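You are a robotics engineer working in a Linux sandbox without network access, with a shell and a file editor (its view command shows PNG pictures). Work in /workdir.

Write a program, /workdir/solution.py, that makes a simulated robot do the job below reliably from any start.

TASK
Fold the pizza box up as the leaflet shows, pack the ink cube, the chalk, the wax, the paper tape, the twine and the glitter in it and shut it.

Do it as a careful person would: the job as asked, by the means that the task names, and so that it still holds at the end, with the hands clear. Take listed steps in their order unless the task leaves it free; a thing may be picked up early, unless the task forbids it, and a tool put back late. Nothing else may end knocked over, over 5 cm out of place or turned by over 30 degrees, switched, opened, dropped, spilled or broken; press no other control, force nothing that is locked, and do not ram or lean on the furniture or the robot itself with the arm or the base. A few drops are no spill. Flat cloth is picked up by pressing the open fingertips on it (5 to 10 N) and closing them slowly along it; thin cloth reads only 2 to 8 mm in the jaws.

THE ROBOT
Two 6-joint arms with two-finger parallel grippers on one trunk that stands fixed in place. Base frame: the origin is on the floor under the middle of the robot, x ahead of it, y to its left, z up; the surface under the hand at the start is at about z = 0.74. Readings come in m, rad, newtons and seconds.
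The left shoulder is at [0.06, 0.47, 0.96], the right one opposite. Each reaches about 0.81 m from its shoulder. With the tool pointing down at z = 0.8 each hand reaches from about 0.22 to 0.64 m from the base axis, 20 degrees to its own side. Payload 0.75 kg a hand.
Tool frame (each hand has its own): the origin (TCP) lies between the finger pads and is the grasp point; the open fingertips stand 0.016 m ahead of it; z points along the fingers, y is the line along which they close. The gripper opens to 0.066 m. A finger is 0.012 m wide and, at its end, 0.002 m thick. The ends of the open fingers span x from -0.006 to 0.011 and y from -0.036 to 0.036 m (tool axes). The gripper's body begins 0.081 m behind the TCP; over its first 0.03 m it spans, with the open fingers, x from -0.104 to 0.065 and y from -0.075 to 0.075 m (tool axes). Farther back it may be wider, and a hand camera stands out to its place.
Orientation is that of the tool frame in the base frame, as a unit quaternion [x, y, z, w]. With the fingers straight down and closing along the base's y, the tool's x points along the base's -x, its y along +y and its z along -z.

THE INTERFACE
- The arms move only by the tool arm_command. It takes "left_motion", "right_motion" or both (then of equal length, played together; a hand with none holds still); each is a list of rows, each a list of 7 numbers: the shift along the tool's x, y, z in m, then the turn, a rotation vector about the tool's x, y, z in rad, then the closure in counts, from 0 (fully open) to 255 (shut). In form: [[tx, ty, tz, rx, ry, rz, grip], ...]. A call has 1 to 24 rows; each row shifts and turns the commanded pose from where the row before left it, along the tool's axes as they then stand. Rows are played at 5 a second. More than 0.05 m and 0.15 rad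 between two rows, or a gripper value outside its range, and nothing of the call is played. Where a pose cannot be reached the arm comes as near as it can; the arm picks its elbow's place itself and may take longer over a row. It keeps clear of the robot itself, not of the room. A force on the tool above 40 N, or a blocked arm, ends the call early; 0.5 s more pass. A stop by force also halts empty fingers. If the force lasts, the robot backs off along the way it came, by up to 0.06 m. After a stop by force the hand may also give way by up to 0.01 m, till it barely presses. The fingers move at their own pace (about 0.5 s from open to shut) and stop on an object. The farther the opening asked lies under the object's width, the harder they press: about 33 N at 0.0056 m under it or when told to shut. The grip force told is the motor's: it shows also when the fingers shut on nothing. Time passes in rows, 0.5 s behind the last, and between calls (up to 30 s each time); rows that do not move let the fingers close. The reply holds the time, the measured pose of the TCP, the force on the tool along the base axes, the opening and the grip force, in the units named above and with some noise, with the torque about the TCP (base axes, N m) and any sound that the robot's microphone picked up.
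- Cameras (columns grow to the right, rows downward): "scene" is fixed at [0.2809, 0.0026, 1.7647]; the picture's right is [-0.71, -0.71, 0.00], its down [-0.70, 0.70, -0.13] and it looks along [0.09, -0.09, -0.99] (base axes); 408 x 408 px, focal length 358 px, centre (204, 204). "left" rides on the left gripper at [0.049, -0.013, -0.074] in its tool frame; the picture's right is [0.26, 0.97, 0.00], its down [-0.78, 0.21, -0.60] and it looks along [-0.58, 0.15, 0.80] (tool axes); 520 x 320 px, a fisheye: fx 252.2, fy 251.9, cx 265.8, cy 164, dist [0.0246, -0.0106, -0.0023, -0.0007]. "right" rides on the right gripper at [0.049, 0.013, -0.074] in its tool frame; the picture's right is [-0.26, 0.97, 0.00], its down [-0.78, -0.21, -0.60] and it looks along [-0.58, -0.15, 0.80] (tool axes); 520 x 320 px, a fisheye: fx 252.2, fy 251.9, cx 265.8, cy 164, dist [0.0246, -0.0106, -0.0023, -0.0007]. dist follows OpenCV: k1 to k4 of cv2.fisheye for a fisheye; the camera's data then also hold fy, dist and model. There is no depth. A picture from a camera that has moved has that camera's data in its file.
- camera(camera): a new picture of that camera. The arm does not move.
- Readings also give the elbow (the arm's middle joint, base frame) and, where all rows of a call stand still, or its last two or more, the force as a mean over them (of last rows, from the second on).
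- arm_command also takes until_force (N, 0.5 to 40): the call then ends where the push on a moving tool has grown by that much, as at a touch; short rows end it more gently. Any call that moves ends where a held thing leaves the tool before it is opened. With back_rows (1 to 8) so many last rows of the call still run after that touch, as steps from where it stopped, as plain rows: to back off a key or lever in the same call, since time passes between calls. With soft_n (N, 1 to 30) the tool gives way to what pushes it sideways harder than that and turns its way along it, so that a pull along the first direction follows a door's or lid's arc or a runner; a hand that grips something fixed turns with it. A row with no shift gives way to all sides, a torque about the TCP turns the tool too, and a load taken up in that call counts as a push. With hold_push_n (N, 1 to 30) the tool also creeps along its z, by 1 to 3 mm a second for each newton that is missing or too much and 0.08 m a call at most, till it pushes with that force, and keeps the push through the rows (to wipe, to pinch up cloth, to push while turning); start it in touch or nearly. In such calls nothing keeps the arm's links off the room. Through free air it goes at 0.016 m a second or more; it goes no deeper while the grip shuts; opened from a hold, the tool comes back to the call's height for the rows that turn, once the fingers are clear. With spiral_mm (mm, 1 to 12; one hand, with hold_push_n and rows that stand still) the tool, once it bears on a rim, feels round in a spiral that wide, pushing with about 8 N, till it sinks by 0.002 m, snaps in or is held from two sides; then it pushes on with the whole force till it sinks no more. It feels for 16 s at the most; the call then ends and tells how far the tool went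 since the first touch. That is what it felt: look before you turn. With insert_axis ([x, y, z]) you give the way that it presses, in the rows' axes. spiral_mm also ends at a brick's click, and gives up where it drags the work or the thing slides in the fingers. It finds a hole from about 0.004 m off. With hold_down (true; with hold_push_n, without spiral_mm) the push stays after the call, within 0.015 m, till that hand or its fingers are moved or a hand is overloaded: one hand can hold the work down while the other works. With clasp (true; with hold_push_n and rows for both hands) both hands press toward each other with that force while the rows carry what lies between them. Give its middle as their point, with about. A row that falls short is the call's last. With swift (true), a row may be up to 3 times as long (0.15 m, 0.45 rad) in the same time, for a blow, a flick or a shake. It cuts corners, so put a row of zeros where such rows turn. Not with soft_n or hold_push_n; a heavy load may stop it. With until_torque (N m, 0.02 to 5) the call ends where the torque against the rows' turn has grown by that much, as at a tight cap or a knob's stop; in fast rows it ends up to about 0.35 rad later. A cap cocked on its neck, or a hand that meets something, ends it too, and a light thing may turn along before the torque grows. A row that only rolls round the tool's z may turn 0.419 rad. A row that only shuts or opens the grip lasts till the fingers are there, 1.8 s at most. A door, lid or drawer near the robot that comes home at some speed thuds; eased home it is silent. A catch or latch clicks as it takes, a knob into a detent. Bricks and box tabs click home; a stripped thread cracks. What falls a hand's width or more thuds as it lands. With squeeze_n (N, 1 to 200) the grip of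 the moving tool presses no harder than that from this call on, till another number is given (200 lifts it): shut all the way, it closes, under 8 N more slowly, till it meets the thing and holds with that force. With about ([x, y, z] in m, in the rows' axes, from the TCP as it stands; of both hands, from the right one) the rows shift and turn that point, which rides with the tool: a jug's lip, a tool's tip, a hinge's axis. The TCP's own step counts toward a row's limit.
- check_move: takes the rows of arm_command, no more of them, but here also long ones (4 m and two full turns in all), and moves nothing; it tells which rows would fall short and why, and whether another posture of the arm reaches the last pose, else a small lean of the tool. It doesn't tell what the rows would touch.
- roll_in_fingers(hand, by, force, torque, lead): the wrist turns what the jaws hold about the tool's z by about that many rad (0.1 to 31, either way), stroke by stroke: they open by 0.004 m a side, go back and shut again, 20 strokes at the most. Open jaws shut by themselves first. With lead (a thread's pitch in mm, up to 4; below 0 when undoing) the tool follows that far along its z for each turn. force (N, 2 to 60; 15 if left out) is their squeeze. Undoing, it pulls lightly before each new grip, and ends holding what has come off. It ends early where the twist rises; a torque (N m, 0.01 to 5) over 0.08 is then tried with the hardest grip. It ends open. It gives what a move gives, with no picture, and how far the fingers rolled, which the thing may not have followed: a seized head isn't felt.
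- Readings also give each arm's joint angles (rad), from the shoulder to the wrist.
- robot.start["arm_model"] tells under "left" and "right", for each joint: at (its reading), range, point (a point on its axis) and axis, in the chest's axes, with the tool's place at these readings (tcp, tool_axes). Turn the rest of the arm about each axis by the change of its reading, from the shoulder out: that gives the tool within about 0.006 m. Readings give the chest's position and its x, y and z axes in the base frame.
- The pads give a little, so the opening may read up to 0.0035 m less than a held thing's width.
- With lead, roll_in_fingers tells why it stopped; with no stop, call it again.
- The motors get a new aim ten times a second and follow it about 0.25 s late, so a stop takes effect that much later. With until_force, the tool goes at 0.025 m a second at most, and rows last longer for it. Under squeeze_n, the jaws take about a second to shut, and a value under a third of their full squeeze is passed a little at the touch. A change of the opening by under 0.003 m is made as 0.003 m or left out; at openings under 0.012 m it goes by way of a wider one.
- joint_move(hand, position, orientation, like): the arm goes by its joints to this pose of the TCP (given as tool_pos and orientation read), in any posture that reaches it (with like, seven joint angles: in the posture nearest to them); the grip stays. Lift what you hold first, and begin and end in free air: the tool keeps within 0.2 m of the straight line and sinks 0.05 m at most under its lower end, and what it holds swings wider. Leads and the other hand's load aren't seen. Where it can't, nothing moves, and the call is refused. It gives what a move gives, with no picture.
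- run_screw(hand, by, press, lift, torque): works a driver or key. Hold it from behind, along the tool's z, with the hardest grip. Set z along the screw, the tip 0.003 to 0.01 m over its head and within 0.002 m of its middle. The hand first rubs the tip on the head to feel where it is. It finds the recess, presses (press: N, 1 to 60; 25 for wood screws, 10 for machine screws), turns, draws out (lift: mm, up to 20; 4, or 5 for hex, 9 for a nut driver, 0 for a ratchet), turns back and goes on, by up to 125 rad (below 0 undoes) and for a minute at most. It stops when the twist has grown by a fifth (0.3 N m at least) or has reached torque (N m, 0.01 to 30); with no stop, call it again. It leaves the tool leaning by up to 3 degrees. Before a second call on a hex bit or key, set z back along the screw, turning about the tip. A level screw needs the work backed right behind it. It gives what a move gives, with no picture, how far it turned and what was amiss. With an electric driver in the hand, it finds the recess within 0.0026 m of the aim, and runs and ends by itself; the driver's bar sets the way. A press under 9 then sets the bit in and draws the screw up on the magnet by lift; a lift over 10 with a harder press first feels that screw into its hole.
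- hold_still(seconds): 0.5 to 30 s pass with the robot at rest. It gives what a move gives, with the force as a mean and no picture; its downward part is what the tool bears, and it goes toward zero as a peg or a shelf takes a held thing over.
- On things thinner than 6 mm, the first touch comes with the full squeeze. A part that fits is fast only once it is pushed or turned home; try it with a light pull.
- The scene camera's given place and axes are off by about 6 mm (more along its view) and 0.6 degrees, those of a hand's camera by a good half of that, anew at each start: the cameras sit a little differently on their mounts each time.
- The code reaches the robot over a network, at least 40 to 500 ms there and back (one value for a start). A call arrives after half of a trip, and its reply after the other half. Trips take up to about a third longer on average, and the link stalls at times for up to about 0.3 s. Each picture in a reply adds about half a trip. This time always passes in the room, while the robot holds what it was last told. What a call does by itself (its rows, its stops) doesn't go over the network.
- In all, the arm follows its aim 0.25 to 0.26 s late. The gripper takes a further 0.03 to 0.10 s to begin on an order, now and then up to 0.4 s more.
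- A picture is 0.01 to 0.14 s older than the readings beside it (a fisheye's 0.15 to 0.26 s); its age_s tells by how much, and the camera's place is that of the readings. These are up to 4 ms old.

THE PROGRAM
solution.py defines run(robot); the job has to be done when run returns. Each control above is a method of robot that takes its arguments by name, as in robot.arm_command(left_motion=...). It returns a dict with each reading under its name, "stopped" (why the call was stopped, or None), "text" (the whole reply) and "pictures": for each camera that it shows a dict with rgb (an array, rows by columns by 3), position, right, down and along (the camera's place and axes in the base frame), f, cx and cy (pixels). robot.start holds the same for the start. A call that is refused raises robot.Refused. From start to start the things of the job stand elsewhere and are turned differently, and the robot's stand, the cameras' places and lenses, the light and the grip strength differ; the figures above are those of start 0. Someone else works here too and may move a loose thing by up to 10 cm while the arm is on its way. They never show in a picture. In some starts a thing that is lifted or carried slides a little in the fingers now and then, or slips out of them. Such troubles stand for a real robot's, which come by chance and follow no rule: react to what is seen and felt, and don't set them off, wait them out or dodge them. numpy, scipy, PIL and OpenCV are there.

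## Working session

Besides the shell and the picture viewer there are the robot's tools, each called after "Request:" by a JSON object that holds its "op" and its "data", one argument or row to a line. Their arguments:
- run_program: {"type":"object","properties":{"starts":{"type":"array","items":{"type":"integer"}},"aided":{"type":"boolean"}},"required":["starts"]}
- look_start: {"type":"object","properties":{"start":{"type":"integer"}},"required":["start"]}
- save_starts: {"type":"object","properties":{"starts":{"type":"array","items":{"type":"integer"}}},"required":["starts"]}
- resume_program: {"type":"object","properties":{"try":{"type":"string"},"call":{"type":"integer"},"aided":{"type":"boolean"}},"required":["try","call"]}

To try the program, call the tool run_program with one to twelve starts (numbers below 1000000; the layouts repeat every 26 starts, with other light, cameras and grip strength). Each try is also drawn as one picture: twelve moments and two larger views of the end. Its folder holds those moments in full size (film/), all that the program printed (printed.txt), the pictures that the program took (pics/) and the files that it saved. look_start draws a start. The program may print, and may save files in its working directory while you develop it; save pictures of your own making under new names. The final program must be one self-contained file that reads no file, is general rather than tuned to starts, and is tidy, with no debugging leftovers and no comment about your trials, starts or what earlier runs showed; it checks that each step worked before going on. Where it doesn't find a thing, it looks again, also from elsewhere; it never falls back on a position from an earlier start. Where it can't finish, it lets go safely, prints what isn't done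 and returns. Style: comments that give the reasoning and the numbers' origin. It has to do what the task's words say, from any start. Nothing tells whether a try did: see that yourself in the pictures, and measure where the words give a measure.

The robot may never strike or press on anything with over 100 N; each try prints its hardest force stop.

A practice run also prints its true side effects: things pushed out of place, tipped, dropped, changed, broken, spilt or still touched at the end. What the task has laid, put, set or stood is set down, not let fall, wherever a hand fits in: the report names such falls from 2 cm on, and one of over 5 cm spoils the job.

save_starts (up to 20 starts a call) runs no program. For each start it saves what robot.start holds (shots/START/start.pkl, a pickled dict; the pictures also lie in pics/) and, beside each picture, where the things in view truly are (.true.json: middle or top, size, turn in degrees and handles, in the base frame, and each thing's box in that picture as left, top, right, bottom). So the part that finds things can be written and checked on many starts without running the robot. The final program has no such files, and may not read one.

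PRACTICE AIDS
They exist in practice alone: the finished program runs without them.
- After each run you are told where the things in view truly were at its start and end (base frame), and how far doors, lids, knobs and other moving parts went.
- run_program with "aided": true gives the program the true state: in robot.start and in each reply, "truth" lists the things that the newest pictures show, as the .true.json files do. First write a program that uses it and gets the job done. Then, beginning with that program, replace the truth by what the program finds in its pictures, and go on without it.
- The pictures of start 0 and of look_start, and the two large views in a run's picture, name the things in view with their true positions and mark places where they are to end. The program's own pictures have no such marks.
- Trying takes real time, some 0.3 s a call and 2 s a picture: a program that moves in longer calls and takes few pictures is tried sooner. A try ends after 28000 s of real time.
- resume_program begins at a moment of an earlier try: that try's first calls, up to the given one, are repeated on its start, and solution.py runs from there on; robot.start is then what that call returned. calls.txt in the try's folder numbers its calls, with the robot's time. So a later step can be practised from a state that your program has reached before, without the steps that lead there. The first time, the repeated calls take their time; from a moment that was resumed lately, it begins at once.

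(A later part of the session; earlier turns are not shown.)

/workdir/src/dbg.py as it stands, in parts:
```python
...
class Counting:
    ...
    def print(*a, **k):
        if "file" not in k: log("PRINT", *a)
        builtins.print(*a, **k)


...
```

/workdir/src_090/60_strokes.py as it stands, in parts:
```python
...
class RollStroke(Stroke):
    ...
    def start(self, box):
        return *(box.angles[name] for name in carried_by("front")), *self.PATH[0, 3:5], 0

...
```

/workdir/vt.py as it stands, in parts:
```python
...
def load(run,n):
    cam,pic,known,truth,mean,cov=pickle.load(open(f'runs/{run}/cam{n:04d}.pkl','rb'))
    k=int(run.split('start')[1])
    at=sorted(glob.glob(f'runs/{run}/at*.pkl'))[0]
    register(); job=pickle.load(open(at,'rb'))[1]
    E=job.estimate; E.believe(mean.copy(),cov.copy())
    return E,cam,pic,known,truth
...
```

Request:
{"op": "save_starts", "data": {
  "starts": [1020,1021,1022,1023,1024,1025,1026,1027,1028,1029,1030,1031,1032,1033,1034,1035,1036,1037,1038,1039]
}}

```text
shots/1020: start.pkl, pics/000_scene.true.json, pics/000_right.true.json, pics/000_left.true.json
shots/1021: start.pkl, pics/000_scene.true.json, pics/000_right.true.json, pics/000_left.true.json
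shots/1022: start.pkl, pics/000_scene.true.json, pics/000_right.true.json, pics/000_left.true.json
shots/1023: start.pkl, pics/000_scene.true.json, pics/000_right.true.json, pics/000_left.true.json
shots/1024: start.pkl, pics/000_scene.true.json, pics/000_right.true.json, pics/000_left.true.json
shots/1025: start.pkl, pics/000_scene.true.json, pics/000_right.true.json, pics/000_left.true.json
shots/1026: start.pkl, pics/000_scene.true.json, pics/000_right.true.json, pics/000_left.true.json
shots/1027: start.pkl, pics/000_scene.true.json, pics/000_right.true.json, pics/000_left.true.json
shots/1028: start.pkl, pics/000_scene.true.json, pics/000_right.true.json, pics/000_left.true.json
shots/1029: start.pkl, pics/000_scene.true.json, pics/000_right.true.json, pics/000_left.true.json
shots/1030: start.pkl, pics/000_scene.true.json, pics/000_right.true.json, pics/000_left.true.json
shots/1031: start.pkl, pics/000_scene.true.json, pics/000_right.true.json, pics/000_left.true.json
shots/1032: start.pkl, pics/000_scene.true.json, pics/000_right.true.json, pics/000_left.true.json
shots/1033: start.pkl, pics/000_scene.true.json, pics/000_right.true.json, pics/000_left.true.json
shots/1034: start.pkl, pics/000_scene.true.json, pics/000_right.true.json, pics/000_left.true.json
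shots/1035: start.pkl, pics/000_scene.true.json, pics/000_right.true.json, pics/000_left.true.json
shots/1036: start.pkl, pics/000_scene.true.json, pics/000_right.true.json, pics/000_left.true.json
shots/1037: start.pkl, pics/000_scene.true.json, pics/000_right.true.json, pics/000_left.true.json
shots/1038: start.pkl, pics/000_scene.true.json, pics/000_right.true.json, pics/000_left.true.json
shots/1039: start.pkl, pics/000_scene.true.json, pics/000_right.true.json, pics/000_left.true.json
```

Request:
{"op": "save_starts", "data": {
  "starts": [1040,1041,1042,1043,1044,1045,1046,1047,1048,1049,1050,1051,1052,1053,1054,1055,1056,1057,1058,1059]
}}

```text
shots/1040: start.pkl, pics/000_scene.true.json, pics/000_right.true.json, pics/000_left.true.json
shots/1041: start.pkl, pics/000_scene.true.json, pics/000_right.true.json, pics/000_left.true.json
shots/1042: start.pkl, pics/000_scene.true.json, pics/000_right.true.json, pics/000_left.true.json
shots/1043: start.pkl, pics/000_scene.true.json, pics/000_right.true.json, pics/000_left.true.json
shots/1044: start.pkl, pics/000_scene.true.json, pics/000_right.true.json, pics/000_left.true.json
shots/1045: start.pkl, pics/000_scene.true.json, pics/000_right.true.json, pics/000_left.true.json
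shots/1046: start.pkl, pics/000_scene.true.json, pics/000_right.true.json, pics/000_left.true.json
shots/1047: start.pkl, pics/000_scene.true.json, pics/000_right.true.json, pics/000_left.true.json
shots/1048: start.pkl, pics/000_scene.true.json, pics/000_right.true.json, pics/000_left.true.json
shots/1049: start.pkl, pics/000_scene.true.json, pics/000_right.true.json, pics/000_left.true.json
shots/1050: start.pkl, pics/000_scene.true.json, pics/000_right.true.json, pics/000_left.true.json
shots/1051: start.pkl, pics/000_scene.true.json, pics/000_right.true.json, pics/000_left.true.json
shots/1052: start.pkl, pics/000_scene.true.json, pics/000_right.true.json, pics/000_left.true.json
shots/1053: start.pkl, pics/000_scene.true.json, pics/000_right.true.json, pics/000_left.true.json
shots/1054: start.pkl, pics/000_scene.true.json, pics/000_right.true.json, pics/000_left.true.json
shots/1055: start.pkl, pics/000_scene.true.json, pics/000_right.true.json, pics/000_left.true.json
shots/1056: start.pkl, pics/000_scene.true.json, pics/000_right.true.json, pics/000_left.true.json
shots/1057: start.pkl, pics/000_scene.true.json, pics/000_right.true.json, pics/000_left.true.json
shots/1058: start.pkl, pics/000_scene.true.json, pics/000_right.true.json, pics/000_left.true.json
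shots/1059: start.pkl, pics/000_scene.true.json, pics/000_right.true.json, pics/000_left.true.json
```

Request:
{"op": "save_starts", "data": {
  "starts": [1060,1061,1062,1063,1064,1065,1066,1067,1068,1069,1070,1071,1072,1073,1074,1075,1076,1077,1078,1079]
}}

```text
shots/1060: start.pkl, pics/000_scene.true.json, pics/000_right.true.json, pics/000_left.true.json
shots/1061: start.pkl, pics/000_scene.true.json, pics/000_right.true.json, pics/000_left.true.json
shots/1062: start.pkl, pics/000_scene.true.json, pics/000_right.true.json, pics/000_left.true.json
shots/1063: start.pkl, pics/000_scene.true.json, pics/000_right.true.json, pics/000_left.true.json
shots/1064: start.pkl, pics/000_scene.true.json, pics/000_right.true.json, pics/000_left.true.json
shots/1065: start.pkl, pics/000_scene.true.json, pics/000_right.true.json, pics/000_left.true.json
shots/1066: start.pkl, pics/000_scene.true.json, pics/000_right.true.json, pics/000_left.true.json
shots/1067: start.pkl, pics/000_scene.true.json, pics/000_right.true.json, pics/000_left.true.json
shots/1068: start.pkl, pics/000_scene.true.json, pics/000_right.true.json, pics/000_left.true.json
shots/1069: start.pkl, pics/000_scene.true.json, pics/000_right.true.json, pics/000_left.true.json
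shots/1070: start.pkl, pics/000_scene.true.json, pics/000_right.true.json, pics/000_left.true.json
shots/1071: start.pkl, pics/000_scene.true.json, pics/000_right.true.json, pics/000_left.true.json
shots/1072: start.pkl, pics/000_scene.true.json, pics/000_right.true.json, pics/000_left.true.json
shots/1073: start.pkl, pics/000_scene.true.json, pics/000_right.true.json, pics/000_left.true.json
shots/1074: start.pkl, pics/000_scene.true.json, pics/000_right.true.json, pics/000_left.true.json
shots/1075: start.pkl, pics/000_scene.true.json, pics/000_right.true.json, pics/000_left.true.json
shots/1076: start.pkl, pics/000_scene.true.json, pics/000_right.true.json, pics/000_left.true.json
shots/1077: start.pkl, pics/000_scene.true.json, pics/000_right.true.json, pics/000_left.true.json
shots/1078: start.pkl, pics/000_scene.true.json, pics/000_right.true.json, pics/000_left.true.json
shots/1079: start.pkl, pics/000_scene.true.json, pics/000_right.true.json, pics/000_left.true.json
```

Request:
{"op": "save_starts", "data": {
  "starts": [1080,1081,1082,1083,1084,1085,1086,1087,1088,1089,1090,1091,1092,1093,1094,1095,1096,1097,1098,1099]
}}

```text
shots/1080: start.pkl, pics/000_scene.true.json, pics/000_right.true.json, pics/000_left.true.json
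shots/1081: start.pkl, pics/000_scene.true.json, pics/000_right.true.json, pics/000_left.true.json
shots/1082: start.pkl, pics/000_scene.true.json, pics/000_right.true.json, pics/000_left.true.json
shots/1083: start.pkl, pics/000_scene.true.json, pics/000_right.true.json, pics/000_left.true.json
shots/1084: start.pkl, pics/000_scene.true.json, pics/000_right.true.json, pics/000_left.true.json
shots/1085: start.pkl, pics/000_scene.true.json, pics/000_right.true.json, pics/000_left.true.json
shots/1086: start.pkl, pics/000_scene.true.json, pics/000_right.true.json, pics/000_left.true.json
shots/1087: start.pkl, pics/000_scene.true.json, pics/000_right.true.json, pics/000_left.true.json
shots/1088: start.pkl, pics/000_scene.true.json, pics/000_right.true.json, pics/000_left.true.json
shots/1089: start.pkl, pics/000_scene.true.json, pics/000_right.true.json, pics/000_left.true.json
shots/1090: start.pkl, pics/000_scene.true.json, pics/000_right.true.json, pics/000_left.true.json
shots/1091: start.pkl, pics/000_scene.true.json, pics/000_right.true.json, pics/000_left.true.json
shots/1092: start.pkl, pics/000_scene.true.json, pics/000_right.true.json, pics/000_left.true.json
shots/1093: start.pkl, pics/000_scene.true.json, pics/000_right.true.json, pics/000_left.true.json
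shots/1094: start.pkl, pics/000_scene.true.json, pics/000_right.true.json, pics/000_left.true.json
shots/1095: start.pkl, pics/000_scene.true.json, pics/000_right.true.json, pics/000_left.true.json
shots/1096: start.pkl, pics/000_scene.true.json, pics/000_right.true.json, pics/000_left.true.json
shots/1097: start.pkl, pics/000_scene.true.json, pics/000_right.true.json, pics/000_left.true.json
shots/1098: start.pkl, pics/000_scene.true.json, pics/000_right.true.json, pics/000_left.true.json
shots/1099: start.pkl, pics/000_scene.true.json, pics/000_right.true.json, pics/000_left.true.json
```

```bash
cd /workdir; cat > cams.py <<'E'
import json,glob,re,numpy as np
seen={}
for f in glob.glob("runs/*/pics/000_scene.json")+glob.glob("shots/*/pics/000_scene.json"):
    m=re.search(r"start(\d+)|shots/(\d+)",f); s=int(m[1] or m[2])
    j=json.load(open(f)); seen[s]=j
print(len(seen))
for s in sorted(seen):
    j=seen[s]
    if j["along"][2]>-0.9 or j["f"]<290: print(s, s%26, np.round(j["position"],2), np.round(j["along"],2), round(j["f"]), j.get("cx"), j.get("model",""))
E
python3 cams.py
```

```text
155
38 12 [ 0.11 -0.17  1.72] [ 0.36  0.3  -0.89] 314 204.0 
57 5 [-0.39  1.55  2.14] [ 0.35 -0.73 -0.59] 560 204.0 
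1000 12 [ 0.15 -0.21  1.73] [ 0.29  0.33 -0.9 ] 326 204.0 
1004 16 [0.14 0.31 1.89] [ 0.23 -0.42 -0.88] 451 204.0 
1039 25 [0.22 1.12 1.3 ] [ 0.15 -0.91 -0.39] 560 204.0 
1056 16 [-0.07  0.38  2.2 ] [ 0.32 -0.36 -0.88] 560 204.0 
1068 2 [-0.16  0.45  1.41] [ 0.59 -0.52 -0.62] 377 204.0 
1078 12 [ 0.11 -0.14  1.73] [ 0.35  0.26 -0.9 ] 312 204.0 
```

```bash
cd /workdir; python3 - <<'E'
import cv2,numpy as np
ims=[cv2.resize(cv2.imread(f),None,fx=1.6,fy=1.6) for f in ("runs/110_start57/pics/000_scene.png","shots/1039/pics/000_scene.png","shots/1068/pics/000_scene.png")]
cv2.imwrite("odd.png",np.hstack(ims))
E
cat src/45_estimate.py; sed -n 75,148p src/40_vision.py
```

```text
# ---------------------------------------------------------------- the estimate

class Estimate:
    """One Gaussian belief about all that is not known exactly: each arm's joint offsets, each camera's error, the
    pose of the box and its crease angles. Every picture refines all of it by the edges of the card."""

    JOINT = {"left": slice(0, 6), "right": slice(6, 12)}
    CAMERA = {"left": slice(12, 18), "right": slice(18, 24), "scene": slice(24, 30)}
    POSE = slice(30, 33)                 # x, y, yaw
    ANGLES = slice(33, 33 + len(CREASES))

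    def __init__(self, arms):
        self.arms = arms
        self.mean = np.zeros(self.ANGLES.stop)
        self.mean[self.POSE] = 0.35, 0, 0
        # The spreads of joints and cameras follow the robot's description.
        joints, hand_camera = [0.015] * 3 + [0.04] * 3, [0.0035] * 3 + [0.005] * 3
        self.cov = np.diag(np.array(2 * joints + 2 * hand_camera + [0.008] * 3 + [0.011] * 3
                                    + [0.1, 0.1, 0.5] + [0.005] * len(CREASES)) ** 2)

    def box(self, mean=None):
        mean = self.mean if mean is None else mean
        x, y, yaw = mean[self.POSE]
        return Box(np.array([x, y, TABLE_Z + CARD / 2]), turn(UP * yaw), dict(zip(CREASES, np.degrees(mean[self.ANGLES]))))

    def expect(self, angles, spread):
        """Forget the angles of some creases and believe these, give or take so many degrees."""
        for crease, degrees in angles.items():
            i = self.ANGLES.start + CREASES.index(crease)
            self.mean[i] = np.radians(degrees)
            self.cov[i, :] = self.cov[:, i] = 0
            self.cov[i, i] = np.radians(spread) ** 2

    def loosen(self, shift, yaw, move=(0, 0, 0)):
        """The box has made this move, give or take so much (m, degrees)."""
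        self.mean[self.POSE] += [*move[:2], np.radians(move[2])]
        self.cov[self.POSE, self.POSE] += np.diag([shift, shift, np.radians(yaw)]) ** 2

    @contextmanager
    def supposing(self, move):
        """For the while, believe that the box has made this move."""
        before = self.mean.copy()
        self.loosen(0, 0, move)
        yield
        self.mean = before

    def unsettle(self, creases, degrees):
        """These creases may have turned by about so much."""
        for crease in creases:
            i = self.ANGLES.start + CREASES.index(crease)
            self.cov[i, i] += np.radians(degrees) ** 2

    def drift(self, arm):
        """The joints' offsets change a little with the posture, and bent creases creep."""
        part = self.JOINT[arm.name]
        self.cov[part, part] += np.eye(6) * 0.001 ** 2
        self.unsettle(self.bent(), 0.5)

    def bent(self):
        return [name for name, degrees in self.box().angles.items() if degrees > 5]

    def view(self, camera, picture, mean=None, q=None):
        """The camera as it truly lay; for a hand's camera q are the joint readings (else found from the picture)."""
        mean = self.mean if mean is None else mean
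        error = mean[self.CAMERA[camera]]
        if camera == "scene":
            return View(picture).moved(error)
        arm = self.arms[camera]
        q = self.joints_at(camera, picture) if q is None else q
        position, axes = mount(arm.side)
        p, R, _, _ = arm.chain.links(q + mean[self.JOINT[camera]], position + error[:3])
        return View(picture, p, R @ turn(error[3:]) @ axes)

    def joints_at(self, camera, picture):
        arm, given = self.arms[camera], View(picture)
        position, axes = mount(arm.side)
        tool = Rotation.from_matrix(given.axes @ axes.T).as_matrix()
        return arm.chain.solve(given.position + tool @ (TIP - position), tool)[0]

    def believe(self, mean, cov):
        self.mean, self.cov = mean, cov
        for name, arm in self.arms.items():
            arm.offset = mean[self.JOINT[name]].copy()

    def see_fingers(self, camera, picture, colours):
        """Refine a hand camera's place on its mount by where it shows the wide open fingers."""
        part, mean = self.CAMERA[camera], self.mean.copy()
        position, axes = mount(self.arms[camera].side)

        def view(error):
            return View(picture, position + error[:3], turn(error[3:]) @ axes)

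        def residual(error):
            return ((view(error).project(FINGER_POINTS) - target) * normal).sum(1)[found]

        for reach in (24, 14, 8, 5, 3):
            target, normal, found = finger_edges(colours, view(mean[part]), reach)
            for _ in range(3):
                r = residual(mean[part])
                J = np.zeros((len(r), len(mean)))
                J[:, part] = np.transpose([residual(mean[part] + 1e-5 * e) - r for e in np.eye(6)]) / 1e-5
                mean, cov = gauss_newton(self.mean, self.cov, mean, r, J, max(0.6, reach / 5))
        if (np.abs(r) < 1).sum() > 0.6 * len(found):
            self.believe(mean, cov)

    def fit(self, camera, picture, colours, reach, names=NAMES):
        """The belief that best fits the edges of these panels in a picture, searched for within so many pixels at
        first: mean, covariance, the view, and the share of the expected edge points that were found."""
        size = len(self.mean)
        q = None if camera == "scene" else self.joints_at(camera, picture)
        # Six more unknowns hold for this picture alone: play in the joints moves the camera a little.
        play = np.repeat([0.0005, 0.002], 3) * (0.2 if camera == "scene" else 1.0)
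        prior, prior_cov = np.r_[self.mean, np.zeros(6)], np.diag(np.r_[np.zeros(size), play ** 2])
        prior_cov[:size, :size] = self.cov
        mean, cov, nudges = prior, prior_cov, np.eye(size + 6) * 1e-5
        of_view = np.r_[self.CAMERA[camera], self.JOINT.get(camera, slice(0, 0)), size:size + 6]

        def view(m):
            return self.view(camera, picture, m, q).moved(m[size:])

        def residual(seen_from, places):
            return ((seen_from.project(places) - target) * normal).sum(1)

        for reach in np.round(np.geomspace(reach, 2.5, int(np.log(reach) * 2.2))):
            edges = expected_edges(view(mean), self.box(mean), colours, names)
            shift, found = card_edges(colours, edges, reach)
            if found.sum() < 12:
                return self.mean, self.cov, view(prior), 0.0
            points, panels, uv, normal = (part[found] for part in edges)
            target = uv + shift[found, None] * normal
            seen_from, places = view(mean), self.box(mean).place(points, panels)
            r, J = residual(seen_from, places), np.zeros((len(points), size + 6))
            for i in of_view:
                J[:, i] = (residual(view(mean + nudges[i]), places) - r) / 1e-5
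            for i in range(self.POSE.start, size):
                J[:, i] = (residual(seen_from, self.box(mean + nudges[i]).place(points, panels)) - r) / 1e-5
            for _ in range(3):
                mean, cov = gauss_newton(prior, prior_cov, mean, r, J, max(0.6, reach / 5))
                r = residual(view(mean), self.box(mean).place(points, panels))
        return mean[:size], cov[:size, :size], view(mean), (np.abs(r) < 1.5).sum() / len(found)


def gauss_newton(prior, prior_cov, mean, residual, J, noise):
    """One step toward the best fit. Far residuals count little; neighbours on an edge count as a third each."""
    weight = 1 / (1 + (residual / noise) ** 2) / noise ** 2 / 3
    information = np.linalg.inv(prior_cov)
    cov = np.linalg.inv(information + J.T @ (J * weight[:, None]))
    return mean - cov @ (J.T @ (weight * residual) + information @ (mean - prior)), (cov + cov.T) / 2


def edge_score(view, box, colours, names):
    """The edge points of these panels that are found where the box would show them, less a third of the rest."""
    _, found = card_edges(colours, expected_edges(view, box, colours, names), 3)
    return found.sum() - (~found).sum() / 3


def lid_misfits(view, box, colours):
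    """How many points of the lid show the wrong colour, pink for the label's white or the other way round."""
    points = box.on("lid", INSIDES["lid"])
    uv = view.project(points)
    wrong = (sample(colours.pink, uv) > 0.17) != box.shows_pink(view.position, points - view.position)
    return wrong[sample(colours.free, uv) > 0.9].sum()


def some(choices, count):
    """No more than so many of the choices, evenly picked."""
    return [choices[i] for i in np.unique(np.linspace(0, len(choices) - 1, count).astype(int))] if choices else []


def states(ranges):
    """All combinations of the angles that some creases may have."""
    return [dict(zip(ranges, angles)) for angles in product(*ranges.values())]
    """Rim points of these panels at which pink gives way to something else for two pixels or more, and which the robot
    does not hide: point of the blank, panel, pixel, and the normal that leads away from the pink."""
    pick = np.flatnonzero(np.isin(RIM_PANEL, [NAMES.index(name) for name in names]))
    places = box.place(RIM_POINTS[pick], RIM_PANEL[pick])
    seen = sample(colours.free, view.project(places)) > 0.9
    pick, places = pick[seen], places[seen]
    ways = box.place(RIM_POINTS[pick] + RIM_WAYS[pick] * MM, RIM_PANEL[pick]) - places
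    rays = places - view.position
    across = np.cross(rays, ways)
    across *= np.linalg.norm(rays, axis=1)[:, None] / np.linalg.norm(across, axis=1)[:, None] / view.picture["f"]
    across[box.shows_pink(view.position, rays + 0.3 * across)] *= -1
    for pixels in (-0.3, 0.3, -2, 2):
        keep = box.shows_pink(view.position, rays + pixels * across) == (pixels < 0)
        pick, rays, ways, across = pick[keep], rays[keep], ways[keep], across[keep]
    uv, ahead, aside = (view.project(view.position + rays + step) for step in (0, ways, across))
    normal = (ahead - uv)[:, ::-1] * [1, -1]
    normal *= (np.sign((normal * (aside - uv)).sum(1)) / np.linalg.norm(normal, axis=1))[:, None]
    return Edges(RIM_POINTS[pick], RIM_PANEL[pick], uv, normal)


def best_peak(score, slope, steps):
    """Per row, the step of the best-scored peak of the slope, refined by a parabola; and whether there is one."""
    score = score.copy()
    score[:, 1:-1] *= (slope[:, 1:-1] >= slope[:, :-2]) & (slope[:, 1:-1] >= slope[:, 2:])
    score[:, [0, -1]] = 0
    rows, j = np.arange(len(score)), np.clip(score.argmax(1), 1, len(steps) - 2)
    a, b, c = slope[rows, j - 1], slope[rows, j], slope[rows, j + 1]
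    return steps[j] + 0.5 * np.clip(0.5 * (a - c) / (a - 2 * b + c - 1e-6), -1, 1), score[rows, j] > 0


def card_edges(colours, edges, reach):
    """How far along each normal, within so many pixels, pink gives way to something that is not the robot."""
    if not len(edges.uv):
        return np.zeros(0), np.zeros(0, bool)
    steps = np.arange(-reach - 2.5, reach + 2.51, 0.5)
    line = edges.uv[:, None] + steps[None, :, None] * edges.normal[:, None]
    chroma, pink, free = (sample(m, line) for m in (colours.chroma, colours.pink, colours.free))
    slope = chroma[:, 3:-7] - chroma[:, 7:-3]
    beyond = np.minimum(pink[:, 8:-2], pink[:, 10:])
    good = (pink[:, :-10] > 0.22) & (beyond < 0.55 * pink[:, :-10]) & (slope > 6) & (free[:, 5:-5] > 0.9)
    return best_peak(good * slope / (1 + (steps[5:-5] / reach) ** 2), slope, steps[5:-5])


def _finger_rim():
    """Points and directions on the outline of the open fingers' last 2 cm as their camera sees it (tool frame)."""
    a, b = np.array([8.7, 33, 16]), np.array([-1.7, 33, 16])
    points, ways = [], []
    for p, q, count in ((a + [2.35, 13.9, -20], a, 8), (a, b, 6), (b, b + [-6.95, 1.83, -20], 8)):
        for s in np.linspace(0.18, 0.82, count):
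            points += [(p + (q - p) * s) * MM * [1, side, 1] for side in (1, -1)]
            ways += [unit(q - p) * [side, 1, side] for side in (1, -1)]
    return np.array(points), np.array(ways)


FINGER_POINTS, FINGER_WAYS = _finger_rim()


def finger_edges(colours, view, reach):
    """Where the dark fingers end in a view that is given in the tool frame: pixel, normal, found."""
    uv = view.project(FINGER_POINTS)
    way = view.project(FINGER_POINTS + FINGER_WAYS * MM) - uv
    normal = np.c_[-way[:, 1], way[:, 0]] / np.linalg.norm(way, axis=1)[:, None]
    steps = np.arange(-reach - 2, reach + 2.01, 0.5)
    light = sample(colours.light, uv[:, None] + steps[None, :, None] * normal[:, None])
    slope = light[:, 6:-2] - light[:, 2:-6]
    shift, found = best_peak(slope * (slope > 15) * (light[:, :-8] < 80), slope, steps[4:-4])
    return uv + shift[:, None] * normal, normal, found


def mount(side):
    """Place and axes of a hand's camera in the tool frame, as the robot's description gives them."""
    along = unit([-0.5765, side * 0.1523, 0.8028])
    down = unit(np.cross(along, [side * 0.2554, 0.9668, 0.0]))
    return np.array([48.5, -side * 12.8, -74.0]) * MM, np.array([np.cross(down, along), down, along]).T
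```

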